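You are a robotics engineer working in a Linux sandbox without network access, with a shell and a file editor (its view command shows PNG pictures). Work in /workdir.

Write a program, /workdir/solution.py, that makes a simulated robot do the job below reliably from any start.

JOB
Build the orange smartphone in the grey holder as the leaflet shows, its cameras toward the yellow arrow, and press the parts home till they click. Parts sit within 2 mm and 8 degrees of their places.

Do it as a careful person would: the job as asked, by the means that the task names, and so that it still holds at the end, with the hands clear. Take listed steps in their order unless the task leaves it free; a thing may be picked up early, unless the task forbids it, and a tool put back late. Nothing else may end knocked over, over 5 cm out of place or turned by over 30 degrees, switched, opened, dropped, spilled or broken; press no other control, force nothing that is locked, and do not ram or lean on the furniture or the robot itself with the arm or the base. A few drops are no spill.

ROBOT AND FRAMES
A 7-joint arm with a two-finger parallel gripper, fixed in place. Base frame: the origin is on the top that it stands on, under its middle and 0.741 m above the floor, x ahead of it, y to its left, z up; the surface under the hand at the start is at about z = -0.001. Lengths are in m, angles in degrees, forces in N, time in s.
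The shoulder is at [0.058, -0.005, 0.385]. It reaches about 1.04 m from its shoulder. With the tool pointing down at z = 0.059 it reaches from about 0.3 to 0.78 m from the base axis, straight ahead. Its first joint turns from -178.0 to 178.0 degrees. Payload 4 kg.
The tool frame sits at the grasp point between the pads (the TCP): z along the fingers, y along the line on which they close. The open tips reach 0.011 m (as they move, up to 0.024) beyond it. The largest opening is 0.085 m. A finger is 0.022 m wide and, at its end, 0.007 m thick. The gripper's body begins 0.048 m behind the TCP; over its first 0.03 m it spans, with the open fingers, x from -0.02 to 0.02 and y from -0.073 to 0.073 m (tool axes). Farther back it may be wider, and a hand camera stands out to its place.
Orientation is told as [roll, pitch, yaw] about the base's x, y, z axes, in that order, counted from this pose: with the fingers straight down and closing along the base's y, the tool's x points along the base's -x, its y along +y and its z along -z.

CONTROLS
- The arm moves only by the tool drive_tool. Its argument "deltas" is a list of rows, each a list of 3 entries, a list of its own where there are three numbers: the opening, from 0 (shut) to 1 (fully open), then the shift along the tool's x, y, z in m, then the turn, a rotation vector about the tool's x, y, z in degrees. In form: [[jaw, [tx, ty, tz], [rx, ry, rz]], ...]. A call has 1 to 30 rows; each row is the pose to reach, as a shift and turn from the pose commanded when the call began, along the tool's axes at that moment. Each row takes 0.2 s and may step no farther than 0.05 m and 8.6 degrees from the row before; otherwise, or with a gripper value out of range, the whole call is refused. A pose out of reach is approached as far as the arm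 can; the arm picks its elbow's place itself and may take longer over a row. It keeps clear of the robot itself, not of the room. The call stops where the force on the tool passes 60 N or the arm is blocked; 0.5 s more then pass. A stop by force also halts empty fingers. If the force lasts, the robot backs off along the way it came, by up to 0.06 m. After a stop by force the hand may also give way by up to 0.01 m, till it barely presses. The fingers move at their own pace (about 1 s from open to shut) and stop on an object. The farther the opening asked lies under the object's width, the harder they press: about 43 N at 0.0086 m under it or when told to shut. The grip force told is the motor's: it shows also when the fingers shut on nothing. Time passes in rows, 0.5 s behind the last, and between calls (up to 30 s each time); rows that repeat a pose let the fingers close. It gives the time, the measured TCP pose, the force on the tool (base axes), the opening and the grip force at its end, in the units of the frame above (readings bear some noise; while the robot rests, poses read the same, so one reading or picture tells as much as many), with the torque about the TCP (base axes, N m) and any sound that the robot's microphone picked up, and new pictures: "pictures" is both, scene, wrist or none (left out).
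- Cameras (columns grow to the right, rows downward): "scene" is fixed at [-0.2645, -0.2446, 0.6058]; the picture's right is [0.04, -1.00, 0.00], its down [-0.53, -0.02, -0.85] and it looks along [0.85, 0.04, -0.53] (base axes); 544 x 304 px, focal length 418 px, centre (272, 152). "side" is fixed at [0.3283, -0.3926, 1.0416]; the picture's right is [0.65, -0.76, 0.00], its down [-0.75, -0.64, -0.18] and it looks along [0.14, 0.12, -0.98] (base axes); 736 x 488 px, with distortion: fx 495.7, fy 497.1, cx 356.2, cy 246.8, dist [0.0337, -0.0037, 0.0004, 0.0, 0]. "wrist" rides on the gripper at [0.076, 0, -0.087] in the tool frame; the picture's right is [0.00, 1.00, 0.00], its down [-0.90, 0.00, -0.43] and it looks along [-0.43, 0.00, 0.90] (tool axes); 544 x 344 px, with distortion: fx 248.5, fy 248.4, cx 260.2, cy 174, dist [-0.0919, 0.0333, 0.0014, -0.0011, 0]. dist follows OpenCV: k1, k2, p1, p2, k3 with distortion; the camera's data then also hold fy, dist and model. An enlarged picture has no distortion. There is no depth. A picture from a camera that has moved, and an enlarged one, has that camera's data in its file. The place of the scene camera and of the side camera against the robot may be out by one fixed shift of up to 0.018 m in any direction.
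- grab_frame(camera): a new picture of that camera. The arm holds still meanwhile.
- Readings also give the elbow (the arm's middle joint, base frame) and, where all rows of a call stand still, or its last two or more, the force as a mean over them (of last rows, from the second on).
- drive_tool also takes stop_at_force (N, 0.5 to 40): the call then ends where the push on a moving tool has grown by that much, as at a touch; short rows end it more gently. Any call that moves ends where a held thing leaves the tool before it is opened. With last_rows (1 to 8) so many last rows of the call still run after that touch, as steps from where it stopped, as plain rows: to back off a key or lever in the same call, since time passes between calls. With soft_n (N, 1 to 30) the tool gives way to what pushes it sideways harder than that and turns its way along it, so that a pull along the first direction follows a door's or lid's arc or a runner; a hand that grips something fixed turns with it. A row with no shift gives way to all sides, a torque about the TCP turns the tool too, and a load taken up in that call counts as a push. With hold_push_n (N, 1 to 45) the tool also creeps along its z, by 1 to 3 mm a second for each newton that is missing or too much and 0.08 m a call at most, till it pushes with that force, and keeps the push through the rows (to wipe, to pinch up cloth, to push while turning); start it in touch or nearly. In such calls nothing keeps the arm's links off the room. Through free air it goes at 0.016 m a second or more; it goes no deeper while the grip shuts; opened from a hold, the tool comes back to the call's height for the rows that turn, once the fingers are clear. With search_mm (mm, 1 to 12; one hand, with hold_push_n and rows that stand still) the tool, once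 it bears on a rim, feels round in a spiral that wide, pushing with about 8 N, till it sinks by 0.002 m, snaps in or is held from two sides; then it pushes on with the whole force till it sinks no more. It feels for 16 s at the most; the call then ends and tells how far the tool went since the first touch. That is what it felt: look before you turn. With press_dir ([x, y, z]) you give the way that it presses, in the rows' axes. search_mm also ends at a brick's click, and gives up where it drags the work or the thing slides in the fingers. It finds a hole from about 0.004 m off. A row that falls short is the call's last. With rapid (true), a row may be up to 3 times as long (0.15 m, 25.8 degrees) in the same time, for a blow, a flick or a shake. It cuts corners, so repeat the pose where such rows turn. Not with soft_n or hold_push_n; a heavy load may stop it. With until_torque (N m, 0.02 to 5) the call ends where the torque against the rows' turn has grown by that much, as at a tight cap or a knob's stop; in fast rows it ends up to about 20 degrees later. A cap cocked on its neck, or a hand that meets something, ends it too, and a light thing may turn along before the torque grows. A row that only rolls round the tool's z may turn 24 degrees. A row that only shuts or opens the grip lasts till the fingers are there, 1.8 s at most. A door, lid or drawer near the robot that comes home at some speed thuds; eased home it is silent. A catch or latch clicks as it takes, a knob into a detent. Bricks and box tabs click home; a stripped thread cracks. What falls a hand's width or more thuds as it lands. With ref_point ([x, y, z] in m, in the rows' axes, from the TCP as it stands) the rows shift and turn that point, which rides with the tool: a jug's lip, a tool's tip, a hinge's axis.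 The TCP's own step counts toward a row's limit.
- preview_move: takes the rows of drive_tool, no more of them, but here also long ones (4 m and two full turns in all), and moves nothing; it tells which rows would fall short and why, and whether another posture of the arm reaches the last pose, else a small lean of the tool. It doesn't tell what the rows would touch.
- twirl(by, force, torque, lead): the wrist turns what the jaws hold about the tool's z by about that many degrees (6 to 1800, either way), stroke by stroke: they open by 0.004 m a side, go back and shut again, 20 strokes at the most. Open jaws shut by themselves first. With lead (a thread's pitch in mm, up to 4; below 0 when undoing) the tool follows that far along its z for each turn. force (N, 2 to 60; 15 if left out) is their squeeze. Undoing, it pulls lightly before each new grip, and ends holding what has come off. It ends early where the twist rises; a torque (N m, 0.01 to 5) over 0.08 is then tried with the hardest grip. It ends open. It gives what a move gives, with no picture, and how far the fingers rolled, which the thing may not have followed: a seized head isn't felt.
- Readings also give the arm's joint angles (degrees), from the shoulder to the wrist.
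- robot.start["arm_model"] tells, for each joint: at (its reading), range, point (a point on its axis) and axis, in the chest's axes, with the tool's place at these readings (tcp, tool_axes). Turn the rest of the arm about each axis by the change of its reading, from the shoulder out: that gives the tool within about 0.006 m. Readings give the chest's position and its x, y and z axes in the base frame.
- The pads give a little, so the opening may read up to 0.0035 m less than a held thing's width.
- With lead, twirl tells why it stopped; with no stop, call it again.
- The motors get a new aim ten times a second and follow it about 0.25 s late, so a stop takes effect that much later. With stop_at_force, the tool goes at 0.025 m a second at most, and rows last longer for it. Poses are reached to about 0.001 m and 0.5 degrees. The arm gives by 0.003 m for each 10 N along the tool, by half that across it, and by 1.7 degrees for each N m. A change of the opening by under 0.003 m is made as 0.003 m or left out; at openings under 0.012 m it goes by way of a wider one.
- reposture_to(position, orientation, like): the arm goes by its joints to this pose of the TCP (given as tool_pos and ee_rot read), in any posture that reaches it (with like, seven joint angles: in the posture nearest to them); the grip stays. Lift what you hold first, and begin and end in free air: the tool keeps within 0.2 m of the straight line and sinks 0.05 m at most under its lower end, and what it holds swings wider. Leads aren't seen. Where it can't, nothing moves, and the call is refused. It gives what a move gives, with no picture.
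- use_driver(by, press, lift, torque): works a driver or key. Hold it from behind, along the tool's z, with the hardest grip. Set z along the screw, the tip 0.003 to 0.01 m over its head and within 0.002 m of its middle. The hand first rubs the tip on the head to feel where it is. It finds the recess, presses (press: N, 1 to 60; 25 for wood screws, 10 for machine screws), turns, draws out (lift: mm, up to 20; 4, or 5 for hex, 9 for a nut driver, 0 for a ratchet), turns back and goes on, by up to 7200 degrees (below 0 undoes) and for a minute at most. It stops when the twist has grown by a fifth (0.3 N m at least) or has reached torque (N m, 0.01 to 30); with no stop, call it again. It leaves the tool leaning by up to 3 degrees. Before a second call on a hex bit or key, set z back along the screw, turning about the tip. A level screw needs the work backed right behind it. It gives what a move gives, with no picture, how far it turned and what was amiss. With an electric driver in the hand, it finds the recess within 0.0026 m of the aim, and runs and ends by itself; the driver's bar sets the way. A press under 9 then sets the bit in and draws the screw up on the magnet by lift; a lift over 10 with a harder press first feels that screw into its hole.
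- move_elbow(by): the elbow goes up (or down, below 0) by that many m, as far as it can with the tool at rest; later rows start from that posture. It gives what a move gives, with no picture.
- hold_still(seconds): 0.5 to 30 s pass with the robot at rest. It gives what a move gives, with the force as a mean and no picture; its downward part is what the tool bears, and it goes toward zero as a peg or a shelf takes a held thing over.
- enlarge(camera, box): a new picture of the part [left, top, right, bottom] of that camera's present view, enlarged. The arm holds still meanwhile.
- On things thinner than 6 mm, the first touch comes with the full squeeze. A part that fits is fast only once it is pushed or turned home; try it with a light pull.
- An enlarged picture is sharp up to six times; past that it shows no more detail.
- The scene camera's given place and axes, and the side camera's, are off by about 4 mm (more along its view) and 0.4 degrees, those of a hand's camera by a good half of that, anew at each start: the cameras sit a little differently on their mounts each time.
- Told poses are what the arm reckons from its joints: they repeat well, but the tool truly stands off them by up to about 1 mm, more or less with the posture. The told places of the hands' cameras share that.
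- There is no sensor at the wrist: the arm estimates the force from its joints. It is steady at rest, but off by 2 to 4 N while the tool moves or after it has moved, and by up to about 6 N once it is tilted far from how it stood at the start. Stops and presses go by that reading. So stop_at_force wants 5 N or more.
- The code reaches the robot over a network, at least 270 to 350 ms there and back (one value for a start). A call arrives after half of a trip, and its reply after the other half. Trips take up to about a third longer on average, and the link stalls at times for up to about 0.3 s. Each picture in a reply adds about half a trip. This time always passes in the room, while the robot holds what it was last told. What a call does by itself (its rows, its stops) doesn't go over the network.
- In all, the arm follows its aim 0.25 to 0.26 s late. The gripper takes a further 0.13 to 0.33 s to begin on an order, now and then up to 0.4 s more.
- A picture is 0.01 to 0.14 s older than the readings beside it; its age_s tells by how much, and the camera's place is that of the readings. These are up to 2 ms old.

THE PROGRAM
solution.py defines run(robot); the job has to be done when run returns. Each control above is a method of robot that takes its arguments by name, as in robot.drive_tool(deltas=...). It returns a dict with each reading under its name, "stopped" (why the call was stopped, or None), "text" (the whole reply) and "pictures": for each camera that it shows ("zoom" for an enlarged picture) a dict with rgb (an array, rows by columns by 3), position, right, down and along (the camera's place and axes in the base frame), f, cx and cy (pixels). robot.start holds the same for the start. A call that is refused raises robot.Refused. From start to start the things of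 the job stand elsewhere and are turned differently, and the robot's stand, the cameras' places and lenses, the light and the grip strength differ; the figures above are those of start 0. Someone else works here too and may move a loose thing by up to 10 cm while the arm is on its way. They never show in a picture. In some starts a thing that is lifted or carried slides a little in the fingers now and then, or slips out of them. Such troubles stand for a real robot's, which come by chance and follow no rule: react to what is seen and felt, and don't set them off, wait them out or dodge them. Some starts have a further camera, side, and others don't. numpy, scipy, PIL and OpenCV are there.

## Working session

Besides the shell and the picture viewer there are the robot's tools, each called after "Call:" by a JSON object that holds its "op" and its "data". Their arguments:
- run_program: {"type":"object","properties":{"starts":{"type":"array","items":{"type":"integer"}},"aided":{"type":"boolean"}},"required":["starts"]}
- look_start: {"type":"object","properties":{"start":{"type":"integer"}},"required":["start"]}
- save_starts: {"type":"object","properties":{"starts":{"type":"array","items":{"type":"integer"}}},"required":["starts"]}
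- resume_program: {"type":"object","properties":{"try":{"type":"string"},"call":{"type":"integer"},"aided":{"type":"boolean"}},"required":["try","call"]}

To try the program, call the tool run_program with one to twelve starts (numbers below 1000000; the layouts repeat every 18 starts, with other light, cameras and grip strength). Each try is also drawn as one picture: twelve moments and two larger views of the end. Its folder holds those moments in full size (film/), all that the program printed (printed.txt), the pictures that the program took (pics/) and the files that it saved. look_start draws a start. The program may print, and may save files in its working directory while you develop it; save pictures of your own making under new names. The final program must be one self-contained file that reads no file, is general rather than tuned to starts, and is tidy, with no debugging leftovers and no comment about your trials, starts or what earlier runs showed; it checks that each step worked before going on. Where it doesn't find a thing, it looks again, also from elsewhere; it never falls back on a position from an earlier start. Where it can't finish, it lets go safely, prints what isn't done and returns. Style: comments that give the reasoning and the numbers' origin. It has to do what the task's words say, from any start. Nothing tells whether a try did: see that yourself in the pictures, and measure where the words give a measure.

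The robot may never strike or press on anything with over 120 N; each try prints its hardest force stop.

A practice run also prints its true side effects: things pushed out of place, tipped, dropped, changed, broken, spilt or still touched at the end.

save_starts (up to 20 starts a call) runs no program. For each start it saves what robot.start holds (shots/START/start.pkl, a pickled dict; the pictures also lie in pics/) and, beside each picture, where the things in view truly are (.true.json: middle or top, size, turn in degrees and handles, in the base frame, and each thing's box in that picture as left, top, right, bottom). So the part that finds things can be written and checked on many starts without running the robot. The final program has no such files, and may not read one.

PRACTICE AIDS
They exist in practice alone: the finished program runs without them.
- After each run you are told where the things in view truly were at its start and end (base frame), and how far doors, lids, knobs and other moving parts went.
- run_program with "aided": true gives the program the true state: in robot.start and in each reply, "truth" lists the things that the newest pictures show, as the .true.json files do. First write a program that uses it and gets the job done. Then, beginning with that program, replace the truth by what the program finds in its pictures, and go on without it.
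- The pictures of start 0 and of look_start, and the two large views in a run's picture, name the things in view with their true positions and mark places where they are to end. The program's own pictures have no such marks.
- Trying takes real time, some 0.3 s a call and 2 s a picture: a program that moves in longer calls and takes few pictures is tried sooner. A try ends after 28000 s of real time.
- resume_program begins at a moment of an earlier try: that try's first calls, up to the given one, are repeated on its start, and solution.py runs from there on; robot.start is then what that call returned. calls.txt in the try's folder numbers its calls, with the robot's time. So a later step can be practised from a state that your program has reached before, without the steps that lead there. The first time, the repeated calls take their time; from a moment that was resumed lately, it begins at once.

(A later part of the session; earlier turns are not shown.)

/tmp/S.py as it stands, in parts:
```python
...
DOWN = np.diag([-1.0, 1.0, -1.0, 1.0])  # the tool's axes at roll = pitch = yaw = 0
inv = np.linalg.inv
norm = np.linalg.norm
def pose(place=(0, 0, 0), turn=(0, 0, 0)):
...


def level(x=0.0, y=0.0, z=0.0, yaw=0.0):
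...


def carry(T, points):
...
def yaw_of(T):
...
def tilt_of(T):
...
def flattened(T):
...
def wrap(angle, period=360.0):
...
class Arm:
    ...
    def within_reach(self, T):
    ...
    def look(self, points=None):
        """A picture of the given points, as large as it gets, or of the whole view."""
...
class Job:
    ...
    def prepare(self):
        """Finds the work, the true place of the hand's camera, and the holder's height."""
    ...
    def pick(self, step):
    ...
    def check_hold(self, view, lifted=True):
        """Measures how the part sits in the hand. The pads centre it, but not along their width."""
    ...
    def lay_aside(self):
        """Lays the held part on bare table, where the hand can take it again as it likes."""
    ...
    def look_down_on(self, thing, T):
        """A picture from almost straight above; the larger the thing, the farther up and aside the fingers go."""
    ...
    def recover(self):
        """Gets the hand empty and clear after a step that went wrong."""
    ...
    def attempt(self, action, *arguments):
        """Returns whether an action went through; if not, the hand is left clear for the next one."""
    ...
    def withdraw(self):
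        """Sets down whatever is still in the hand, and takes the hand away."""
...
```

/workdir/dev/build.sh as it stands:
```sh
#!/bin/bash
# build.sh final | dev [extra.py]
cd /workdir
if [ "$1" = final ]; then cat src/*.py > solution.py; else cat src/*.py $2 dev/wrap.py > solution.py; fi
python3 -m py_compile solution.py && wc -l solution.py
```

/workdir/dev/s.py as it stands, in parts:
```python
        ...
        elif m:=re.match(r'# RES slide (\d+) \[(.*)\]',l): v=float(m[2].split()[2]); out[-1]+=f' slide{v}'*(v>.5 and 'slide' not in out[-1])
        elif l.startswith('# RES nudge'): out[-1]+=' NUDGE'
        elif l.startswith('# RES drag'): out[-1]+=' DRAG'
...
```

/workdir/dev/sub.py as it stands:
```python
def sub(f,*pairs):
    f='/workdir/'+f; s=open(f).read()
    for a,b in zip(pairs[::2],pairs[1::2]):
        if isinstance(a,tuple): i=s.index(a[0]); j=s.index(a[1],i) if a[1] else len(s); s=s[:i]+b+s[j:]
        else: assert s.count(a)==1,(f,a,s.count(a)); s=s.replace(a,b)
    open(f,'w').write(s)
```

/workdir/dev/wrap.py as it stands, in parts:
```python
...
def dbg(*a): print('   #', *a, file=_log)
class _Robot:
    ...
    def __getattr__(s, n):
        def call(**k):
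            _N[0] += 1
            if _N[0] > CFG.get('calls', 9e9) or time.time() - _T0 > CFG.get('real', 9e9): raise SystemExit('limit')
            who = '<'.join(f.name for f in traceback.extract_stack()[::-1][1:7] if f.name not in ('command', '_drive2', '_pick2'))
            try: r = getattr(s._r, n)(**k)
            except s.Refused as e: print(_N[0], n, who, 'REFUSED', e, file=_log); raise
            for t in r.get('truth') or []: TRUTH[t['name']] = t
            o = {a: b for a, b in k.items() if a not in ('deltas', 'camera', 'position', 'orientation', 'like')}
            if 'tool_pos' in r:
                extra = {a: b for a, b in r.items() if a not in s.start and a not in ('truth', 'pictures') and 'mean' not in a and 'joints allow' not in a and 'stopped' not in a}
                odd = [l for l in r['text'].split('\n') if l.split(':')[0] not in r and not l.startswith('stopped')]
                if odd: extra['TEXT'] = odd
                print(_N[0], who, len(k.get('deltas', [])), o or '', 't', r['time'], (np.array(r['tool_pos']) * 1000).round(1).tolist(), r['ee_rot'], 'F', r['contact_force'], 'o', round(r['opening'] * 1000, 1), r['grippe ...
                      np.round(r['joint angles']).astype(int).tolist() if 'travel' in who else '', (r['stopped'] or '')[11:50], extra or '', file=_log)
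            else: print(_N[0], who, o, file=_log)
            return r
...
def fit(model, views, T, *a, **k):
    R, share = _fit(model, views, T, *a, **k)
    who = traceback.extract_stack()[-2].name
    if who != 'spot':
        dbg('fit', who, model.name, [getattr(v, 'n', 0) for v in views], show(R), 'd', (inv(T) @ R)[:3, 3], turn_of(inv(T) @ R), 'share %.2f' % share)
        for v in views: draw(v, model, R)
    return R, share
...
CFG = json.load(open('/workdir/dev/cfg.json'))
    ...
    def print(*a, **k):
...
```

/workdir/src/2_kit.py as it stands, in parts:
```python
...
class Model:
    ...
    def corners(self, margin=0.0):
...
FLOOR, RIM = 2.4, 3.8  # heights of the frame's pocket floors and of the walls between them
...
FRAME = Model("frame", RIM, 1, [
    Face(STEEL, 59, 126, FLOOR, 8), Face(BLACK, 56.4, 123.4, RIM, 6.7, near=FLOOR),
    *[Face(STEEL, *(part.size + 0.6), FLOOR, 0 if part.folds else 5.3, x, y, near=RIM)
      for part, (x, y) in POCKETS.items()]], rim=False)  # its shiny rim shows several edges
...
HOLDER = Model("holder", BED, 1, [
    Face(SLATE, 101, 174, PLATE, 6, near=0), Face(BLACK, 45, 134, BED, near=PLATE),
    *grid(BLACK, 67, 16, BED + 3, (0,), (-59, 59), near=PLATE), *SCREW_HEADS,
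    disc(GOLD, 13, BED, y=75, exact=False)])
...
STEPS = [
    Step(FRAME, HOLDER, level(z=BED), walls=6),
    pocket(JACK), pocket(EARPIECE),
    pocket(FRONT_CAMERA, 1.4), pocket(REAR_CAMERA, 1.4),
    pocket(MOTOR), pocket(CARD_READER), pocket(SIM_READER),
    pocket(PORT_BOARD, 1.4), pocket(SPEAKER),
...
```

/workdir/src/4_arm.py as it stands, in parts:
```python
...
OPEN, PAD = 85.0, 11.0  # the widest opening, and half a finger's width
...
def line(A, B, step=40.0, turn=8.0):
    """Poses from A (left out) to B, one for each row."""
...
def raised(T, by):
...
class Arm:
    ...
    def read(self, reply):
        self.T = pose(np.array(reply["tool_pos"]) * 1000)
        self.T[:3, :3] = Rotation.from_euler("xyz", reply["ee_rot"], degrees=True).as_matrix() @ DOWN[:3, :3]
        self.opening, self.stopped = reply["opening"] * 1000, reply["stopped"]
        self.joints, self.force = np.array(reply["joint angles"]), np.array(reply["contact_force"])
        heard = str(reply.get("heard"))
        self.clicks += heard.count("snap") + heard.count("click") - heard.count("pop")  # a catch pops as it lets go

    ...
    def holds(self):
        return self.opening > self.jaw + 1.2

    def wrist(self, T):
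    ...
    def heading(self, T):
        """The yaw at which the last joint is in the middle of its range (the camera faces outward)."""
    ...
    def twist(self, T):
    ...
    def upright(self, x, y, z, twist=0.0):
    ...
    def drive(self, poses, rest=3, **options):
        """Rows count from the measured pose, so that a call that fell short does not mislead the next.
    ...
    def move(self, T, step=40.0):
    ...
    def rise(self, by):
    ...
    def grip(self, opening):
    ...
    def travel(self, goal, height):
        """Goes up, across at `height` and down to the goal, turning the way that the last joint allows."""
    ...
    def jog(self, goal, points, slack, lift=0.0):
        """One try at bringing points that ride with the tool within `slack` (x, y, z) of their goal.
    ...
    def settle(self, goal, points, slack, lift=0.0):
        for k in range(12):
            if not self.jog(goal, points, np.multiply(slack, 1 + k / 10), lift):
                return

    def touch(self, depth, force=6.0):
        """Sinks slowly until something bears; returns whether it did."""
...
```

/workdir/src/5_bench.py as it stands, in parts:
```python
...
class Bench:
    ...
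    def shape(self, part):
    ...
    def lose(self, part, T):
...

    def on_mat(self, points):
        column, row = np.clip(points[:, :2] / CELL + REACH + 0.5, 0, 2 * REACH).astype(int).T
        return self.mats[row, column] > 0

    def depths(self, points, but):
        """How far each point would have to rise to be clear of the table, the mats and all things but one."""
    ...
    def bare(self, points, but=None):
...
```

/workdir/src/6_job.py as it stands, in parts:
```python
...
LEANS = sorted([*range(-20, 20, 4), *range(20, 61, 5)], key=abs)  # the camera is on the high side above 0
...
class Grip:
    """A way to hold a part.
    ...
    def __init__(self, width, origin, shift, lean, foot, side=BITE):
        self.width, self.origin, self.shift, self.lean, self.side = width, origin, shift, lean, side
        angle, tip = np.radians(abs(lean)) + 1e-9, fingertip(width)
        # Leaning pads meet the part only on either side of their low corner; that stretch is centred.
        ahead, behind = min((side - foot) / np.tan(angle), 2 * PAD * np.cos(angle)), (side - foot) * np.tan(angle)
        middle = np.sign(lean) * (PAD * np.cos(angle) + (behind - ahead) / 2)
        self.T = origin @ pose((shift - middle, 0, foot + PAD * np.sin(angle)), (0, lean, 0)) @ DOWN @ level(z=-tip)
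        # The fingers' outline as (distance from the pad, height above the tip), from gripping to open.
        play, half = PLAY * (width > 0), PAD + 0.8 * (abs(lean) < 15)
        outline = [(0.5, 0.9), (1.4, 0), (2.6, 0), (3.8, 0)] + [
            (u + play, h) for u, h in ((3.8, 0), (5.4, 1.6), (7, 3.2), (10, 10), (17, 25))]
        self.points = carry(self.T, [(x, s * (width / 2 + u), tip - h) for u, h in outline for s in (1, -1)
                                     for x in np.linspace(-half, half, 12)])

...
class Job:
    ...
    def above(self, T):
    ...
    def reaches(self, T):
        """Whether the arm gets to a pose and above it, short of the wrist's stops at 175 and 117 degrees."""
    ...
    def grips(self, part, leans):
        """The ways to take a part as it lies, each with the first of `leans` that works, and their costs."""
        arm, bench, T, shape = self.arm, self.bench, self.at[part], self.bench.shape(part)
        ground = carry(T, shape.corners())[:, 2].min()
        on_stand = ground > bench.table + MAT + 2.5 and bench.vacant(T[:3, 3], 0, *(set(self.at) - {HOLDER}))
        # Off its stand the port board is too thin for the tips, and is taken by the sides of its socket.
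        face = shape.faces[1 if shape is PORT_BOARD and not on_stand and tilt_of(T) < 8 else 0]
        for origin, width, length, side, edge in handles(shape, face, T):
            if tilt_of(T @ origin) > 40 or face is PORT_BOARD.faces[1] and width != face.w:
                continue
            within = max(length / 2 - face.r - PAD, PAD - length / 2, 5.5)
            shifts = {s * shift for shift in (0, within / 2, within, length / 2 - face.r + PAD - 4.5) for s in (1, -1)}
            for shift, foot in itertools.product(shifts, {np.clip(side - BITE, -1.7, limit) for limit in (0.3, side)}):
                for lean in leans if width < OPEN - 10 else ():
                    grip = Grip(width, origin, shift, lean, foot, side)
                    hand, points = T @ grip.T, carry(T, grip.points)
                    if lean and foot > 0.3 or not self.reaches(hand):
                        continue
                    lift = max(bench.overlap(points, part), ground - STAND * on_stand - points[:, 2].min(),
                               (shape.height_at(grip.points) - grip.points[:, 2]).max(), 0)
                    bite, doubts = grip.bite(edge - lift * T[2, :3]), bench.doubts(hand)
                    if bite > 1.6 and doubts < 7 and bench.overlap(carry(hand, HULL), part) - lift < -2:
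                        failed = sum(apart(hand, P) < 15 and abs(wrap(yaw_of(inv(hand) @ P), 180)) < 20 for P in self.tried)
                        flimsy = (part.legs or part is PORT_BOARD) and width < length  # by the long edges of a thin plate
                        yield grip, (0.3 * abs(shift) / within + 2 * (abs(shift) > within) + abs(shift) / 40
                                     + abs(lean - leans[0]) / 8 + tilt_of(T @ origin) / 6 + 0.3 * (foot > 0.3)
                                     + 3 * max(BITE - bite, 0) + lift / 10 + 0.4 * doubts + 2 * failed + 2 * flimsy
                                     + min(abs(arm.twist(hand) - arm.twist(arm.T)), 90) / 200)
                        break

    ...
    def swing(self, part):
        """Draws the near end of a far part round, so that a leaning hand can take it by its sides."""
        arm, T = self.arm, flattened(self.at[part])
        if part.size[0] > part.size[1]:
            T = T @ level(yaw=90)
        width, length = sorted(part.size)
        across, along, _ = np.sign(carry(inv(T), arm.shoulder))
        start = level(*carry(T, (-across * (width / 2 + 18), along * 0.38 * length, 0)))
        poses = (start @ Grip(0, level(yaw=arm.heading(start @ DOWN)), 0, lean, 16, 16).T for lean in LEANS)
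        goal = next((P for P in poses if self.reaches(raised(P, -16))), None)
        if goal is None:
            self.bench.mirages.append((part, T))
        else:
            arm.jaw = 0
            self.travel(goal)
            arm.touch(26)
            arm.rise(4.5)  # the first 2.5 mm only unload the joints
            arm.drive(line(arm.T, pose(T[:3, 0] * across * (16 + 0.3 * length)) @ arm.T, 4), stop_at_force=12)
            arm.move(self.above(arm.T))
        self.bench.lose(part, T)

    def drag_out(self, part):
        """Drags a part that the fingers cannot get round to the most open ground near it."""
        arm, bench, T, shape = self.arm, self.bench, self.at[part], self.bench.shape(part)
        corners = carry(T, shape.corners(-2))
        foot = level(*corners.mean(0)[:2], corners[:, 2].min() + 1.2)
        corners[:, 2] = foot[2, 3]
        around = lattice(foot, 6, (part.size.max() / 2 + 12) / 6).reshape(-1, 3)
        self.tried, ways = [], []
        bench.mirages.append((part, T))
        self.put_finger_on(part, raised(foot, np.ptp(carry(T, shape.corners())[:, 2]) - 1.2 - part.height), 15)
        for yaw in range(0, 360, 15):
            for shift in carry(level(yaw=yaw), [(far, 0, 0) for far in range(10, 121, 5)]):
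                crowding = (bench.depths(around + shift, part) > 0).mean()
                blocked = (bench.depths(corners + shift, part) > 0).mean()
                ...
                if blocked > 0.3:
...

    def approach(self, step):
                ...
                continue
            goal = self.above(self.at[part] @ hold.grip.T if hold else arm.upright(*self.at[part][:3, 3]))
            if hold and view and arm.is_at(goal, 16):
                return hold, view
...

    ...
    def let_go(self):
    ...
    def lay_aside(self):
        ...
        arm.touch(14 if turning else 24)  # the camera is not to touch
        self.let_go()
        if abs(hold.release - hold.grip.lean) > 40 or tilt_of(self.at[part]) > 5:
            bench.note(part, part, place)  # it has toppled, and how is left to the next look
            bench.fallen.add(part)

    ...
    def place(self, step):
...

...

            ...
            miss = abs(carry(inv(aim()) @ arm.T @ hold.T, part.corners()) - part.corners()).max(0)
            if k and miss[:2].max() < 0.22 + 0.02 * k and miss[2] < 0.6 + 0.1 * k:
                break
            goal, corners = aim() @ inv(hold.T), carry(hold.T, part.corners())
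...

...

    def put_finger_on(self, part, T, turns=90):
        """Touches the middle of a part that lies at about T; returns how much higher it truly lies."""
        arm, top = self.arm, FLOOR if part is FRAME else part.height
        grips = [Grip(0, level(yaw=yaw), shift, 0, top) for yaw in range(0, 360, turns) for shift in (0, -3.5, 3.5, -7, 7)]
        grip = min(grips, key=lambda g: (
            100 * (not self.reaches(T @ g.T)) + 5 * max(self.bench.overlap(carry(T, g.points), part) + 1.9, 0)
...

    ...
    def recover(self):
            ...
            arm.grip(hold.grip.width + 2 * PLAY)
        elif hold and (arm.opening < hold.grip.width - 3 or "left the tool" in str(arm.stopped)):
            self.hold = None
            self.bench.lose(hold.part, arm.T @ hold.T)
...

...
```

View /tmp/m.png

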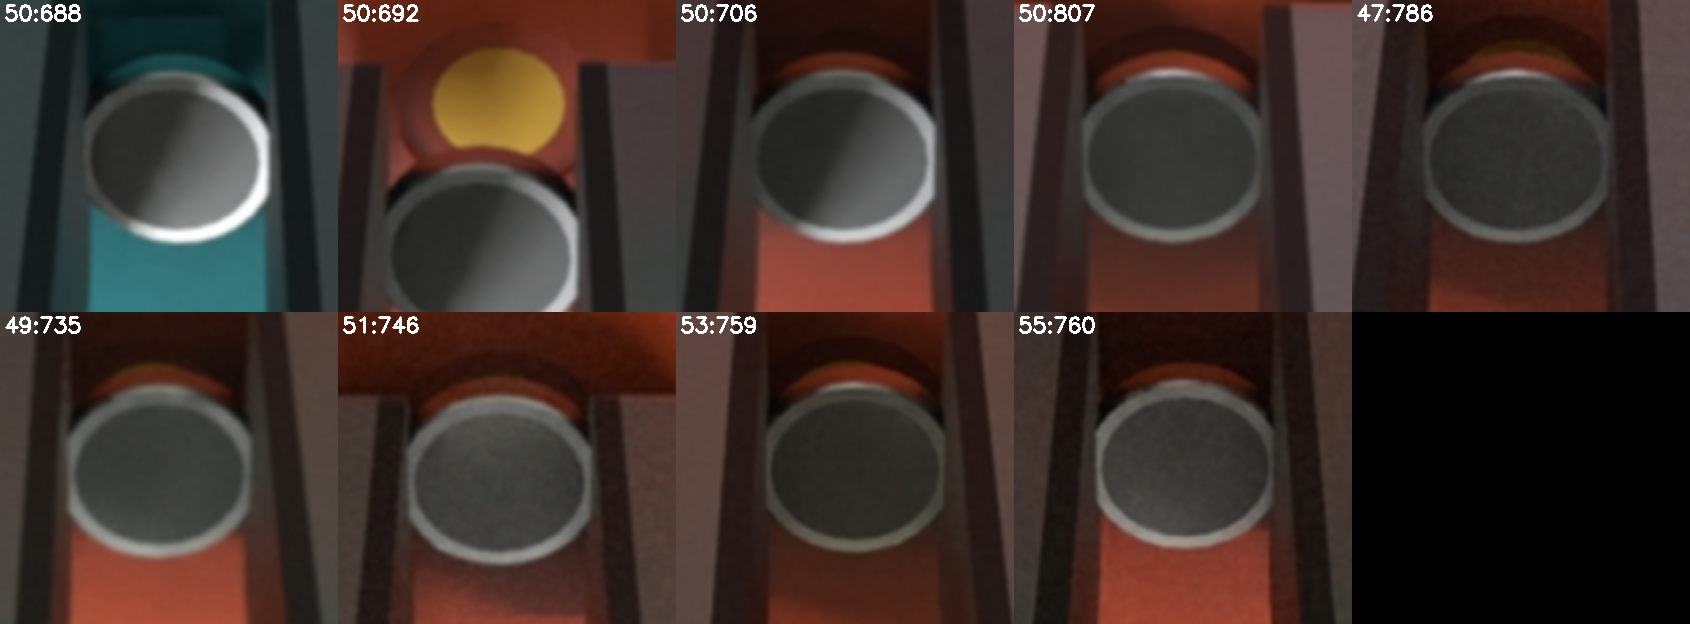

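```bash
cd /workdir
cat > /tmp/e.py <<'E'
exec(open('dev/sub.py').read())
sub('src/4_arm.py',
'''        self.opening, self.stopped = reply["opening"] * 1000, reply["stopped"]
''','''        self.opening, self.squeeze, self.stopped = reply["opening"] * 1000, reply["gripper_force"], reply["stopped"]
''',
'''        return self.opening > self.jaw + 1.2
''','''        return self.opening > 0.6 and self.squeeze > 8

    def bears(self):
        return self.force[2] > 9  # the estimate may be off by 6 N
''',
'''        for k in range(12):
            if not self.jog(goal, points, np.multiply(slack, 1 + k / 10), lift):
                return
''','''        """Jogs until the goal is met, the hand bears on something, or what it holds gives way."""
        opening = self.opening
        for k in range(12):
            if self.bears() or self.opening < opening - 2 or not self.jog(goal, points, np.multiply(slack, 1 + k / 10), lift):
                return
''')
sub('src/5_bench.py',
'''    def on_mat(self''','''    def hidden(self, part, T):
        """The share of a part's corners that other things hide from the camera of a hand at T."""
        top = carry(self.at[part], self.shape(part).corners(-1)[1::2])
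        rays = top + np.linspace(0.02, 0.16, 8)[:, None, None] * ((T @ self.arm.mount)[:3, 3] - top)
        return (self.depths(rays.reshape(-1, 3), part).reshape(-1, 4).max(0) > 0).mean()

    def on_mat(self''')
sub('src/6_job.py',
'''((3.8, 0), (5.4, 1.6), (7, 3.2), (10, 10), (17, 25))]''','''((3.8, 0), (5.4, 1.6), (7, 3.2), (11, 10), (13, 14), (17, 21))]''',
'''                                     + min(abs(arm.twist(hand) - arm.twist(arm.T)), 90) / 200)
''','''                                     + 4 * bench.hidden(part, self.above(hand))
                                     + min(abs(arm.twist(hand) - arm.twist(arm.T)), 90) / 200)
''',
'''- 1.2 - part.height), 15)
''','''- 1.2 - part.height),
                           turns=15, leeway=PAD + shape.size.min() / 2 - 1.5)
''',
'''            goal = self.above(self.at[part] @ hold.grip.T if hold else arm.upright(*self.at[part][:3, 3]))
''','''            hands = [self.at[part] @ hold.grip.T] if hold else [
                arm.upright(*self.at[part][:3, 3], twist) for twist in (0, -75, 75, -150, 150)]
            goal = min(map(self.above, hands), key=lambda hand: bench.hidden(part, hand))
''',
'''    def put_finger_on(self, part, T, turns=90):
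        """Touches the middle of a part that lies at about T; returns how much higher it truly lies."""
        arm, top = self.arm, FLOOR if part is FRAME else part.height
        grips = [Grip(0, level(yaw=yaw), shift, 0, top) for yaw in range(0, 360, turns) for shift in (0, -3.5, 3.5, -7, 7)]
''','''    def put_finger_on(self, part, T, turns=90, leeway=7.0):
        """Touches a part that lies at about T, within `leeway` of its middle; returns how much higher it truly lies."""
        arm, top = self.arm, FLOOR if part is FRAME else part.height
        grips = [Grip(0, level(yaw=yaw), shift, 0, top) for yaw in range(0, 360, turns)
                 for shift in np.linspace(-leeway, leeway, 2 * int(leeway / 3) + 1)]
''',
'''        self.let_go()
        if abs(hold.release - hold.grip.lean) > 40 or tilt_of(self.at[part]) > 5:
''','''        rolled = arm.opening < hold.grip.width - 2
        self.let_go()
        if rolled or abs(hold.release - hold.grip.lean) > 40 or tilt_of(self.at[part]) > 5:
''',
'''        elif hold and (arm.opening < hold.grip.width - 3 or "left the tool" in str(arm.stopped)):
''','''        elif hold and not arm.holds():
''',
'''            if k and miss[:2].max() < 0.22 + 0.02 * k and miss[2] < 0.6 + 0.1 * k:
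''','''            if arm.bears() or k and miss[:2].max() < 0.22 + 0.02 * k and miss[2] < 0.6 + 0.1 * k:
''',
'''        """Draws the near end of a far part round, so that a leaning hand can take it by its sides."""
        arm, T = self.arm, flattened(self.at[part])
        if part.size[0] > part.size[1]:
            T = T @ level(yaw=90)
        width, length = sorted(part.size)
        across, along, _ = np.sign(carry(inv(T), arm.shoulder))
        start = level(*carry(T, (-across * (width / 2 + 18), along * 0.38 * length, 0)))
        poses = (start @ Grip(0, level(yaw=arm.heading(start @ DOWN)), 0, lean, 16, 16).T for lean in LEANS)
        goal = next((P for P in poses if self.reaches(raised(P, -16))), None)
        if goal is None:
            self.bench.mirages.append((part, T))
        else:
            arm.jaw = 0
            self.travel(goal)
            arm.touch(26)
            arm.rise(4.5)  # the first 2.5 mm only unload the joints
            arm.drive(line(arm.T, pose(T[:3, 0] * across * (16 + 0.3 * length)) @ arm.T, 4), stop_at_force=12)
            arm.move(self.above(arm.T))
        self.bench.lose(part, T)
''','''        """Turns a far part toward the robot, so that a leaning hand can take it by its sides.

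        Its near end is drawn in or, if something lies in the way of that, its far end is pushed out.
        """
        arm, bench, T, ways = self.arm, self.bench, flattened(self.at[part]), []
        if part.size[0] > part.size[1]:
            T = T @ level(yaw=90)
        width, length = sorted(part.size)
        for outward in (False, True):
            toward = np.sign(carry(inv(T), arm.shoulder)) * (-1) ** outward
            start = level(*carry(T, toward * (-width / 2 - 18 - 12 * outward, 0.4 * length, 0)))
            swept = carry(T, toward * [(width / 2 + u * length, v * length, 0)
                                       for u in (0.1, 0.2, 0.3) for v in (0.1, 0.3, 0.5)])
            # Going outward, the tips' end faces push; they have to be steep, or they slide over the part.
            poses = (start @ Grip(0, level(yaw=arm.heading(start @ DOWN)), 0, lean, 16, 16).T
                     for lean in LEANS if lean >= 40 or not outward)
            push = pose(T[:3, 0] * toward[0] * (16 + 0.3 * length))
            ways += [(0.2 * outward - bench.bare(swept, part).mean(), P, push) for P in poses
                     if self.reaches(raised(P, -16)) and self.reaches(push @ raised(P, -16))][:1]
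        bench.lose(part, T)
        if not ways:
            bench.mirages.append((part, T))
            return
        _, goal, push = min(ways, key=lambda way: way[0])
        arm.jaw = 0
        self.travel(goal)
        arm.touch(26)
        arm.rise(4.5)  # the first 2.5 mm only unload the joints
        arm.drive(line(arm.T, push @ arm.T, 4), stop_at_force=12)
        arm.move(self.above(arm.T))
''')
E
python3 /tmp/e.py; cat dev/x13.py; cat dev/cfg.json
```

```text
_whole = run
def run(robot):
    import os
    n = int(os.getcwd().split('start')[-1])
    if str(n) not in CFG.get('groups', {}): return _whole(robot)
    job = Job(robot); arm, bench = job.arm, job.bench
    job.prepare()
    group = CFG['groups'][str(n)]
    if group == 'port': return port(job)
    fake = [None]; ex = bench.examine
    def examine(part):
        v = ex(part)
        if fake[0] is part and bench.shape(part) is part: bench.note(part, part.overturned[0], job.at[part])
        return v
    bench.examine = examine
    for step in [x for x in STEPS[::-1] if any(g in x.part.name for g in group)]:
        part, seq = step.part, []
        dbg('RES ======', part.name, 'call', _N[0])
        phase = 0
        for k in range(9):
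            if os.path.exists('/workdir/STOP'): return
            try:
                if job.hold or arm.stopped: job.recover()
                fake[0] = part if phase == 1 else None
                if phase == 2:
                    job.approach(step)
                    if bench.shape(part) is part and tilt_of(job.at[part]) < 5: seq.append('UP'); break
                job.pick(step); h = job.hold
                seq.append(f'{_N[0]}:{"ubss"[([part] + part.overturned).index(bench.shape(part))]}{h.grip.lean}>{h.release:.0f}')
                job.lay_aside()
                if phase == 0: phase = 1
                elif h.release == OVER[1]: phase = 2
            except Trouble as t:
                seq.append(f'{_N[0]}!' + str(t)[4:34]); dbg('>>>', t)
        dbg('TEST', part.name, *seq)
    print('\n' * 30)

def port(job):
    arm, bench = job.arm, job.bench
    pts = carry(job.at[HOLDER], [(x, y, 0) for x in range(-300, 401, 15) for y in range(-300, 141, 15)])
    def free(lean):
        for p in sorted(pts[bench.bare(pts)], key=lambda p: abs(norm(p[:2]) - 480)):
            for tw in range(-125, 126, 25):
                P = arm.upright(*p, tw) @ DOWN; H = P @ Grip(0, np.eye(4), 0, lean, 0).T
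                if job.reaches(H) and bench.roomy(H, None) and bench.bare(carry(P, [(x, y, 0) for x in range(-160, 31, 10) for y in (-30, 0, 30)]) if lean < 0 else carry(P, [(x, y, 0) for x in range(-40, 41, 10) for y in (-40, 0, 40)])).all(): return P
    try:
        P = free(-48); arm.jaw = 0
        for lean in (-48, -52, -56, -60, -66):
            job.arm.travel(raised(P @ Grip(0, np.eye(4), 0, lean, 0).T, 45), 90); arm.touch(60)
            dbg('TEST cam', lean, round(carry(arm.T, [(x, 0, fingertip(0)) for x in (-11, 11)])[:, 2].min() - bench.table, 1)); arm.rise(45)
    except Exception as t: dbg('TEST', t)
    step = [x for x in STEPS if x.part is PORT_BOARD][0]; part = step.part; seq = []
    for k in range(22):
        if os.path.exists('/workdir/STOP'): return
        try:
            job.pick(step); h = job.hold
            seq.append(f'{_N[0]}:{"ubss"[([part] + part.overturned).index(bench.shape(part))]}{h.grip.width:.0f}L{h.grip.lean}>{h.release:.0f}')
            if h.direct: job.check_hold(arm.look(carry(arm.T @ h.T, part.corners(24))))
            if h.direct and k > 4:
                P = free(65); arm.travel(raised(P @ Grip(0, np.eye(4), 0, 65, 0).T, 40), 90)
                arm.move(raised(arm.T, 25) @ pose(turn=(0, 35, 0))); bench.lose(part, arm.T @ h.T); job.hold = None; arm.grip(30); arm.move(arm.T @ pose(turn=(0, -35, 0)))
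            else: job.lay_aside()
        except Trouble as t:
            seq.append(f'{_N[0]}!' + str(t)[4:34]); dbg('>>>', t)
            with contextlib.suppress(Trouble): job.recover()
        dbg('SEQ', seq[-1])
    dbg('TEST', *seq)
    print('\n' * 30)
{"tries":10,"real":2700,"calls":1500}
```

```bash
cd /workdir && sed -i 's/turns=15, leeway=PAD/turns=15, aside=PAD/; s/turns=90, leeway=7.0/turns=90, aside=7.0/; s/within `leeway` of its middle/at most `aside` from its middle/; s/np.linspace(-leeway, leeway, 2 \* int(leeway \/ 3) + 1)/np.linspace(-aside, aside, 2 * int(aside \/ 3) + 1)/' src/6_job.py && python3 - <<'E'
import json,glob
names=set()
for f in glob.glob('/workdir/shots/*/pics/*.true.json'):
    for t in json.load(open(f))['things']: 
        if t['name'] not in names and ('jack' in t['name'] or 'frame' in t['name']): print(t)
        names.add(t['name'])
print(sorted(names))
E
```

```text
{'name': 'small phone frame', 'centre': [0.315, 0.206, 0.004], 'size': [0.059, 0.126, 0.004], 'yaw': -117.0, 'tilt': 0, 'foot_top_z': [0.003, 0.006]}
{'name': 'headphone jack', 'centre': [0.529, 0.233, 0.005], 'size': [0.007, 0.014, 0.004], 'yaw': -117.0, 'tilt': 0, 'foot_top_z': [0.003, 0.007], 'box': [472, 73, 486, 85]}
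['camera glass', 'charging port board', 'fingerprint sensor', 'front camera', 'headphone jack', 'large shield', 'memory card reader', 'narrow antenna bracket', 'orange phone cover', 'phone earpiece', 'phone loudspeaker', 'rear camera', 'sim reader', 'small main board', 'small phone battery', 'small phone frame', 'small shield', 'teal parts mat', 'vibration motor', 'wide board bracket']
```

```bash
cd /workdir && cat >> dev/wrap.py <<'E'
# truth watch (aided runs only)
_JOB = []; _ji = Job.__init__; _SEEN = {}
def _ji2(s, r): _ji(s, r); _JOB[:] = [s]
Job.__init__ = _ji2
def tname(part): return next((n for n in TRUTH if all(w in n.split() for w in part.name.split())), None)
def tpose(part):
    t = TRUTH[tname(part)]; return level(*np.multiply(t['centre'][:2], 1000), t['foot_top_z'][0] * 1000, t['yaw']), t.get('tilt', 0)
def tdev(step):
    F = tpose(FRAME)[0]; S = step.seat if step.base is FRAME else next(x for x in _ALL if x.part is step.base).seat @ step.seat
    T, tilt = tpose(step.part); d = inv(F @ S) @ T
    return round(float(norm(d[:2, 3])), 1), round(float(d[2, 3]), 1), round(float(wrap(yaw_of(d), 360 / step.part.folds))) if step.part.folds else 0, tilt
def watch(things):
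    if not _JOB or not tname(FRAME): return
    names = {t['name'] for t in things}
    for step in _JOB[0].built:
        if step.part is not FRAME and tname(step.part) in names:
            d = tdev(step); bad = d[0] > 2.2 or abs(d[1]) > 1.2 or abs(d[2]) > 4 or d[3] > 2
            if bad != _SEEN.get(step, False): dbg('RES true', _N[0], step.part.name[:9], 'BAD' if bad else 'ok', d)
            _SEEN[step] = bad
_wd = Job.withdraw
def _wd2(s):
    if TRUTH and FRAME in s.at and len(s.built) > 1 and not s.hold:
        s.look_down_on(FRAME, s.at[FRAME])
        for y in (-60, 0, 60): s.arm.look(carry(s.at[FRAME], [(0, y, 0)]))
        dbg('RES true end', 'VERDICT', [(x.part.name, tname(x.part) and tdev(x)) for x in s.built if _SEEN.get(x, x.part is not FRAME)])
    _wd(s)
Job.withdraw = _wd2
E
python3 - <<'E'
exec(open('dev/sub.py').read())
sub('dev/wrap.py',"""            for t in r.get('truth') or []: TRUTH[t['name']] = t
            o =""","""            for t in r.get('truth') or []: TRUTH[t['name']] = t
            try: watch(r.get('truth') or [])
            except Exception as e: dbg('watch', repr(e))
            o =""","if who != 'spot':","if who not in ('spot', '<genexpr>', 'shows_face'):")
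sub('dev/s.py',"        elif l.startswith('# RES nudge')","        elif l.startswith('# RES true'): out[-1]+=' !T'+l[10:]\n        elif l.startswith('# RES nudge')")
E
cat > dev/x17.py <<'E'

_whole = run
def run(robot):
    import os
    n = os.getcwd().split('start')[-1]
    if n not in CFG.get('groups', {}): return _whole(robot)
    job = Job(robot); job.prepare()
    name, *args = CFG['groups'][n]
    globals()['x_' + name](job, *args)
    job.withdraw()

def step_of(name): return next(x for x in STEPS if name in x.part.name)

def x_swing(job):
    step = step_of('cover')
    dbg('RES ======', 'cover', 'call', _N[0])
    for k in range(3):
        if job.attempt(job.pick, step): break
    job.lay_aside()

def x_grip(job, name, variants, rounds):
    """variants: (squeeze, bear, lean)"""
    arm, bench, step = job.arm, job.bench, step_of(name); part = step.part
    job.pick(step); job.lay_aside(); grip0 = arm.grip; res = {}
    for sq, bear in variants * rounds:
        if os.path.exists('/workdir/STOP'): break
        def grip(o):
            if job.hold and o < job.hold.grip.width - 5:
                if bear: arm.rise(-bear)
                o = job.hold.grip.width - sq
            grip0(o)
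        arm.grip = grip; job.tried.clear()
        try:
            job.pick(step); o = arm.opening; f = arm.squeeze
            T = arm.T; arm.move(arm.within_reach(T @ level(60))); arm.move(T); arm.drive([arm.T] * 20)
            if job.hold.direct: job.check_hold(arm.look(carry(arm.T @ job.hold.T, part.corners(24))))
            r = 'ok%.0fN%.1f' % (f, (job.hold.T - job.hold.taken)[2, 3]) if arm.holds() else 'lost'
            arm.move(raised(T, -35)); arm.touch(25); job.let_go()
        except Trouble as t:
            r = f'{_N[0]}!' + ('miss' if 'missed' in str(t) else 'left' if 'left the' in str(t) else str(t)[20:75] if 'limit' in str(t) else str(t)[-20:]); print(t)
            with contextlib.suppress(Trouble): job.recover()
        res.setdefault((sq, bear), []).append(r); dbg('SEQ', sq, bear, r)
    for k, v in res.items(): dbg('TEST', name, k, *v)

def x_plate(job, names, xs):
    arm, bench = job.arm, job.bench
    while not job.built: job.attempt(job.fit_part, STEPS[0])
    rng = np.random.default_rng(int(os.getcwd().split('start')[-1]))
    for name, x in zip(names, itertools.cycle(xs)):
        step = step_of(name); dbg('RES ======', 'DROP ' + name, 'call', _N[0])
        if not job.attempt(job.pick, step): continue
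        there = level(*carry(job.at[HOLDER], (x, rng.uniform(-35, 35), 0))[:2], arm.T[2, 3], yaw_of(arm.T) + rng.uniform(-25, 25)) @ DOWN
        job.travel(there); w = job.hold.grip.width
        bench.lose(step.part, arm.T @ job.hold.T); job.hold = None; arm.grip(w + 6)
        for k in range(7):
            job.attempt(job.fit_part, step)
            if step in job.built: break
E
cat > dev/cfg.json <<'E'
{"tries":10,"real":1200,"calls":1500,"groups":{"52":["swing"],"34":["swing"],"42":["swing"],
"50":["grip","sensor",[[9,0],[1.5,0],[3,4],[1.5,4],[9,4],[3,8]],4],"47":["grip","sensor",[[9,0],[1.5,0],[3,4],[1.5,4],[9,4],[3,8]],4],
"48":["plate",["sim","jack","small shield","loudsp"],[37,-35,-38,39]],"39":["plate",["earp","front","motor","memory"],[-38,35,36,-37]]}}
E
dev/build.sh dev dev/x17.py
```

```text
1963 solution.py
```

Call:
{"op": "run_program", "data": {"starts": [52,34,42,50,47,48,39], "aided": true}}

```text
start 52: the program ran to its end; ended at 225 s after 115 calls; force stops 0; side effects: none; picture: runs/062_start52/film.png
truly, at the start (base frame, m): small phone frame middle [0.444, 0.192, 0.009], turned 10.0 degrees; phone earpiece middle [0.384, 0.365, 0.009], turned 10.0 degrees; headphone jack middle [0.296, 0.349, 0.009], turned 10.0 degrees; sim reader middle [0.362, 0.234, 0.009], turned 10.0 degrees; memory card reader middle [0.317, 0.226, 0.009], turned 10.0 degrees; vibration motor middle [0.371, 0.18, 0.009], turned 10.0 degrees; phone loudspeaker middle [0.696, 0.191, 0.009], turned -1.0 degrees; rear camera middle [0.43, 0.372, 0.01], turned 10.0 degrees; front camera middle [0.339, 0.357, 0.009], turned 10.0 degrees; small main board middle [0.422, 0.31, 0.008], turned 10.0 degrees; large shield middle [0.353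, 0.298, 0.008], turned 10.0 degrees; small shield middle [0.304, 0.29, 0.008], turned 10.0 degrees; charging port board middle [0.342, 0.124, 0.009], turned 10.0 degrees; small phone battery middle [0.702, 0.116, 0.009], turned -1.0 degrees; wide board bracket middle [0.918, 0.349, -0.002], turned 29.0 degrees; narrow antenna bracket middle [0.721, 0.341, 0.006], turned -1.0 degrees
truly, at the end (base frame, m): small phone frame middle [0.444, 0.192, 0.009], turned 10.0 degrees; phone earpiece middle [0.384, 0.365, 0.009], turned 10.0 degrees; headphone jack middle [0.296, 0.349, 0.009], turned 10.0 degrees; sim reader middle [0.362, 0.234, 0.009], turned 10.0 degrees; memory card reader middle [0.317, 0.226, 0.009], turned 10.0 degrees; vibration motor middle [0.371, 0.18, 0.009], turned 10.0 degrees; phone loudspeaker middle [0.696, 0.191, 0.009], turned -1.0 degrees; rear camera middle [0.43, 0.372, 0.01], turned 10.0 degrees; front camera middle [0.339, 0.357, 0.009], turned 10.0 degrees; small main board middle [0.422, 0.31, 0.008], turned 10.0 degrees; large shield middle [0.353, 0.298, 0.008], turned 10.0 degrees; small shield middle [0.304, 0.29, 0.008], turned 10.0 degrees; charging port board middle [0.342, 0.124, 0.009], turned 10.0 degrees; small phone battery middle [0.702, 0.116, 0.009], turned -1.0 degrees; wide board bracket middle [0.918, 0.349, -0.002], turned 29.0 degrees; narrow antenna bracket middle [0.721, 0.341, 0.006], turned -1.0 degrees
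calls 115 real 246 cpu 52

start 34: the program ran to its end; ended at 231 s after 110 calls; force stops 0; side effects: none; picture: runs/062_start34/film.png
truly, at the start (base frame, m): small phone frame middle [0.444, 0.192, 0.003], turned 10.0 degrees; phone earpiece middle [0.384, 0.365, 0.003], turned 10.0 degrees; headphone jack middle [0.296, 0.349, 0.003], turned 10.0 degrees; sim reader middle [0.362, 0.234, 0.003], turned 10.0 degrees; memory card reader middle [0.317, 0.226, 0.003], turned 10.0 degrees; vibration motor middle [0.371, 0.18, 0.003], turned 10.0 degrees; phone loudspeaker middle [0.696, 0.191, 0.003], turned -1.0 degrees; rear camera middle [0.43, 0.372, 0.004], turned 10.0 degrees; front camera middle [0.339, 0.357, 0.003], turned 10.0 degrees; small main board middle [0.422, 0.31, 0.002], turned 10.0 degrees; large shield middle [0.353, 0.298, 0.003], turned 10.0 degrees; small shield middle [0.304, 0.29, 0.003], turned 10.0 degrees; charging port board middle [0.342, 0.124, 0.003], turned 10.0 degrees; small phone battery middle [0.702, 0.116, 0.003], turned -1.0 degrees; wide board bracket middle [0.918, 0.349, -0.008], turned 29.0 degrees; narrow antenna bracket middle [0.721, 0.341, 0.0], turned -1.0 degrees
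truly, at the end (base frame, m): small phone frame middle [0.444, 0.192, 0.003], turned 10.0 degrees; headphone jack middle [0.296, 0.349, 0.003], turned 10.0 degrees; sim reader middle [0.362, 0.234, 0.003], turned 10.0 degrees; memory card reader middle [0.317, 0.226, 0.003], turned 10.0 degrees; vibration motor middle [0.371, 0.18, 0.003], turned 10.0 degrees; phone loudspeaker middle [0.696, 0.191, 0.003], turned -1.0 degrees; front camera middle [0.339, 0.357, 0.003], turned 10.0 degrees; small main board middle [0.422, 0.31, 0.002], turned 10.0 degrees; large shield middle [0.353, 0.298, 0.003], turned 10.0 degrees; small shield middle [0.304, 0.29, 0.003], turned 10.0 degrees; charging port board middle [0.342, 0.124, 0.003], turned 10.0 degrees; small phone battery middle [0.702, 0.116, 0.003], turned -1.0 degrees; wide board bracket middle [0.918, 0.349, -0.008], turned 29.0 degrees; narrow antenna bracket middle [0.721, 0.341, 0.0], turned -1.0 degrees; orange phone cover middle [0.612, 0.052, -0.006], turned 41.0 degrees; camera glass middle [0.694, 0.246, 0.003], turned -1.0 degrees
calls 110 real 240 cpu 51

start 42: the program ran to its end; ended at 374 s after 189 calls; force stops 0; side effects: none; picture: runs/062_start42/film.png
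truly, at the start (base frame, m): small phone frame middle [0.452, -0.06, 0.005], turned -32.0 degrees; phone earpiece middle [0.523, 0.108, 0.004], turned -32.0 degrees; headphone jack middle [0.447, 0.156, 0.005], turned -32.0 degrees; sim reader middle [0.419, 0.026, 0.004], turned -32.0 degrees; memory card reader middle [0.38, 0.05, 0.004], turned -32.0 degrees; vibration motor middle [0.39, -0.021, 0.004], turned -32.0 degrees; phone loudspeaker middle [0.723, -0.148, 0.005], turned -34.0 degrees; rear camera middle [0.562, 0.083, 0.005], turned -32.0 degrees; front camera middle [0.484, 0.132, 0.005], turned -32.0 degrees; small main board middle [0.515, 0.042, 0.004], turned -32.0 degrees; large shield middle [0.456, 0.079, 0.004], turned -32.0 degrees; small shield middle [0.413, 0.106, 0.004], turned -32.0 degrees; charging port board middle [0.331, -0.043, 0.005], turned -32.0 degrees; small phone battery middle [0.687, -0.214, 0.005], turned -34.0 degrees; wide board bracket middle [0.726, -0.047, -0.001], turned 94.0 degrees; narrow antenna bracket middle [0.825, -0.036, 0.002], turned -34.0 degrees
truly, at the end (base frame, m): small phone frame middle [0.452, -0.06, 0.005], turned -32.0 degrees; phone earpiece middle [0.523, 0.108, 0.004], turned -32.0 degrees; headphone jack middle [0.447, 0.156, 0.005], turned -32.0 degrees; sim reader middle [0.419, 0.026, 0.004], turned -32.0 degrees; memory card reader middle [0.38, 0.05, 0.004], turned -32.0 degrees; vibration motor middle [0.39, -0.021, 0.004], turned -32.0 degrees; phone loudspeaker middle [0.723, -0.148, 0.005], turned -34.0 degrees; rear camera middle [0.562, 0.083, 0.005], turned -32.0 degrees; front camera middle [0.484, 0.132, 0.005], turned -32.0 degrees; small main board middle [0.515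, 0.042, 0.004], turned -32.0 degrees; large shield middle [0.456, 0.079, 0.004], turned -32.0 degrees; small shield middle [0.413, 0.106, 0.004], turned -32.0 degrees; charging port board middle [0.331, -0.043, 0.005], turned -32.0 degrees; small phone battery middle [0.687, -0.214, 0.005], turned -34.0 degrees; wide board bracket middle [0.726, -0.047, -0.001], turned 94.0 degrees; narrow antenna bracket middle [0.825, -0.036, 0.002], turned -34.0 degrees
calls 189 real 355 cpu 65

start 50: the program ran to its end; ended at 630 s after 330 calls; force stops 0; side effects: none; picture: runs/062_start50/film.png
truly, at the start (base frame, m): small phone frame middle [0.363, 0.162, 0.011], turned -136.0 degrees; phone earpiece middle [0.509, 0.053, 0.011], turned -136.0 degrees; headphone jack middle [0.574, 0.116, 0.011], turned -136.0 degrees; sim reader middle [0.454, 0.174, 0.011], turned -136.0 degrees; memory card reader middle [0.487, 0.206, 0.011], turned -136.0 degrees; vibration motor middle [0.416, 0.213, 0.011], turned -136.0 degrees; phone loudspeaker middle [0.252, -0.123, 0.011], turned -136.0 degrees; rear camera middle [0.476, 0.021, 0.012], turned -136.0 degrees; front camera middle [0.543, 0.085, 0.011], turned -136.0 degrees; small main board middle [0.448, 0.077, 0.011], turned -136.0 degrees; large shield middle [0.498, 0.125, 0.011], turned -136.0 degrees; small shield middle [0.534, 0.16, 0.011], turned -136.0 degrees; charging port board middle [0.409, 0.276, 0.011], turned -136.0 degrees; small phone battery middle [0.195, -0.074, 0.012], turned -136.0 degrees; wide board bracket middle [0.162, 0.08, 0.001], turned -120.0 degrees; narrow antenna bracket middle [0.34, -0.247, 0.008], turned -136.0 degrees
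truly, at the end (base frame, m): small phone frame middle [0.363, 0.162, 0.011], turned -136.0 degrees; phone earpiece middle [0.509, 0.053, 0.011], turned -136.0 degrees; headphone jack middle [0.574, 0.116, 0.011], turned -136.0 degrees; sim reader middle [0.454, 0.174, 0.011], turned -136.0 degrees; memory card reader middle [0.487, 0.206, 0.011], turned -136.0 degrees; vibration motor middle [0.416, 0.213, 0.011], turned -136.0 degrees; phone loudspeaker middle [0.252, -0.123, 0.011], turned -136.0 degrees; rear camera middle [0.476, 0.021, 0.012], turned -136.0 degrees; front camera middle [0.543, 0.085, 0.011], turned -136.0 degrees; small main board middle [0.448, 0.077, 0.011], turned -136.0 degrees; large shield middle [0.498, 0.125, 0.011], turned -136.0 degrees; small shield middle [0.534, 0.16, 0.011], turned -136.0 degrees; charging port board middle [0.409, 0.276, 0.011], turned -136.0 degrees; small phone battery middle [0.195, -0.074, 0.012], turned -136.0 degrees; wide board bracket middle [0.162, 0.08, 0.001], turned -120.0 degrees; narrow antenna bracket middle [0.34, -0.247, 0.008], turned -136.0 degrees
calls 330 real 494 cpu 68

start 47: the program ran to its end; ended at 915 s after 449 calls; force stops 0; side effects: none; picture: runs/062_start47/film.png
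truly, at the start (base frame, m): small phone frame middle [0.187, -0.353, 0.013], turned -69.0 degrees; phone earpiece middle [0.345, -0.261, 0.013], turned -69.0 degrees; headphone jack middle [0.313, -0.177, 0.013], turned -69.0 degrees; sim reader middle [0.212, -0.264, 0.013], turned -69.0 degrees; memory card reader middle [0.196, -0.221, 0.013], turned -69.0 degrees; vibration motor middle [0.161, -0.283, 0.013], turned -69.0 degrees; phone loudspeaker middle [0.217, -0.581, 0.013], turned -89.0 degrees; rear camera middle [0.361, -0.304, 0.013], turned -69.0 degrees; front camera middle [0.328, -0.218, 0.013], turned -69.0 degrees; small main board middle [0.299, -0.308, 0.012], turned -69.0 degrees; large shield middle [0.274, -0.243, 0.012], turned -69.0 degrees; small shield middle [0.256, -0.196, 0.012], turned -69.0 degrees; charging port board middle [0.101, -0.266, 0.013], turned -69.0 degrees; small phone battery middle [0.142, -0.59, 0.013], turned -89.0 degrees; wide board bracket middle [0.34, -0.354, 0.004], turned 31.0 degrees; narrow antenna bracket middle [0.367, -0.599, 0.01], turned -89.0 degrees
truly, at the end (base frame, m): small phone frame middle [0.187, -0.353, 0.013], turned -69.0 degrees; phone earpiece middle [0.345, -0.261, 0.013], turned -69.0 degrees; headphone jack middle [0.313, -0.177, 0.013], turned -69.0 degrees; sim reader middle [0.212, -0.264, 0.013], turned -69.0 degrees; memory card reader middle [0.196, -0.221, 0.013], turned -69.0 degrees; vibration motor middle [0.161, -0.284, 0.013], turned -69.0 degrees; phone loudspeaker middle [0.217, -0.581, 0.013], turned -89.0 degrees; rear camera middle [0.361, -0.304, 0.013], turned -69.0 degrees; front camera middle [0.328, -0.218, 0.013], turned -69.0 degrees; small main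 board middle [0.299, -0.308, 0.012], turned -69.0 degrees; large shield middle [0.274, -0.243, 0.012], turned -69.0 degrees; small shield middle [0.256, -0.196, 0.012], turned -69.0 degrees; charging port board middle [0.101, -0.266, 0.013], turned -69.0 degrees; small phone battery middle [0.142, -0.59, 0.013], turned -89.0 degrees; wide board bracket middle [0.34, -0.354, 0.004], turned 31.0 degrees; narrow antenna bracket middle [0.367, -0.599, 0.01], turned -89.0 degrees
calls 449 real 751 cpu 64

start 48: the program ran to its end; ended at 1083 s after 493 calls; force stops 0; side effects: none; picture: runs/062_start48/film.png
truly, at the start (base frame, m): small phone frame middle [0.293, 0.1, 0.007], turned -136.0 degrees; phone earpiece middle [0.44, -0.008, 0.007], turned -136.0 degrees; headphone jack middle [0.505, 0.055, 0.007], turned -136.0 degrees; sim reader middle [0.384, 0.112, 0.007], turned -136.0 degrees; memory card reader middle [0.417, 0.145, 0.007], turned -136.0 degrees; vibration motor middle [0.346, 0.152, 0.007], turned -136.0 degrees; phone loudspeaker middle [0.213, -0.181, 0.007], turned -136.0 degrees; rear camera middle [0.408, -0.04, 0.008], turned -136.0 degrees; front camera middle [0.473, 0.024, 0.007], turned -136.0 degrees; small main board middle [0.378, 0.016, 0.006], turned -136.0 degrees; large shield middle [0.428, 0.065, 0.006], turned -136.0 degrees; small shield middle [0.464, 0.1, 0.006], turned -136.0 degrees; charging port board middle [0.338, 0.214, 0.007], turned -136.0 degrees; small phone battery middle [0.156, -0.132, 0.007], turned -136.0 degrees; wide board bracket middle [0.156, -0.385, 0.002], turned 175.0 degrees; narrow antenna bracket middle [0.302, -0.303, 0.004], turned -136.0 degrees
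truly, at the end (base frame, m): small phone frame middle [0.331, -0.124, 0.02], turned -137.0 degrees; phone earpiece middle [0.44, -0.008, 0.007], turned -136.0 degrees; headphone jack middle [0.349, -0.176, 0.023], turned 43.0 degrees; sim reader middle [0.32, -0.143, 0.022], turned -137.0 degrees; memory card reader middle [0.417, 0.145, 0.007], turned -136.0 degrees; vibration motor middle [0.346, 0.152, 0.007], turned -136.0 degrees; phone loudspeaker middle [0.286, -0.098, 0.023], turned 43.0 degrees; rear camera middle [0.408, -0.04, 0.008], turned -136.0 degrees; front camera middle [0.473, 0.024, 0.007], turned -136.0 degrees; small main board middle [0.378, 0.016, 0.006], turned -136.0 degrees; large shield middle [0.428, 0.065, 0.006], turned -136.0 degrees; small shield middle [0.492, -0.077, -0.005], turned -150.0 degrees; charging port board middle [0.338, 0.214, 0.007], turned -136.0 degrees; small phone battery middle [0.156, -0.132, 0.007], turned -136.0 degrees; wide board bracket middle [0.156, -0.385, 0.002], turned 175.0 degrees; narrow antenna bracket middle [0.302, -0.303, 0.004], turned -136.0 degrees
calls 493 real 1003 cpu 149

start 39: the program ran to its end; ended at 1020 s after 365 calls; force stops 0; side effects: none; picture: runs/062_start39/film.png
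truly, at the start (base frame, m): small phone frame middle [0.315, 0.206, 0.008], turned -117.0 degrees; phone earpiece middle [0.489, 0.153, 0.008], turned -117.0 degrees; headphone jack middle [0.529, 0.233, 0.009], turned -117.0 degrees; sim reader middle [0.397, 0.248, 0.008], turned -117.0 degrees; memory card reader middle [0.418, 0.289, 0.008], turned -117.0 degrees; phone loudspeaker middle [0.309, -0.073, 0.009], turned -123.0 degrees; rear camera middle [0.469, 0.111, 0.009], turned -117.0 degrees; front camera middle [0.51, 0.194, 0.009], turned -117.0 degrees; small main board middle [0.423, 0.154, 0.008], turned -117.0 degrees; large shield middle [0.454, 0.217, 0.008], turned -117.0 degrees; small shield middle [0.477, 0.262, 0.008], turned -117.0 degrees; charging port board middle [0.32, 0.329, 0.009], turned -117.0 degrees; small phone battery middle [0.242, -0.038, 0.009], turned -123.0 degrees; wide board bracket middle [0.491, -0.055, -0.002], turned -138.0 degrees; narrow antenna bracket middle [0.422, -0.174, 0.006], turned -123.0 degrees; orange phone cover middle [0.222, -0.208, -0.001], turned 74.0 degrees
truly, at the end (base frame, m): small phone frame middle [0.391, 0.015, 0.021], turned -123.0 degrees; phone earpiece middle [0.417, 0.065, -0.003], turned -44.0 degrees; headphone jack middle [0.529, 0.233, 0.009], turned -117.0 degrees; sim reader middle [0.397, 0.248, 0.008], turned -117.0 degrees; memory card reader middle [0.418, 0.289, 0.008], turned -117.0 degrees; phone loudspeaker middle [0.309, -0.073, 0.009], turned -123.0 degrees; rear camera middle [0.469, 0.111, 0.009], turned -117.0 degrees; front camera middle [0.51, 0.194, 0.009], turned -117.0 degrees; small main board middle [0.423, 0.154, 0.008], turned -117.0 degrees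; large shield middle [0.454, 0.217, 0.008], turned -117.0 degrees; small shield middle [0.477, 0.262, 0.008], turned -117.0 degrees; charging port board middle [0.32, 0.329, 0.009], turned -117.0 degrees; small phone battery middle [0.242, -0.038, 0.009], turned -123.0 degrees; wide board bracket middle [0.491, -0.055, -0.002], turned -138.0 degrees; narrow antenna bracket middle [0.422, -0.174, 0.006], turned -123.0 degrees; orange phone cover middle [0.222, -0.208, -0.001], turned 74.0 degrees
calls 366 real 1201 cpu 494
```

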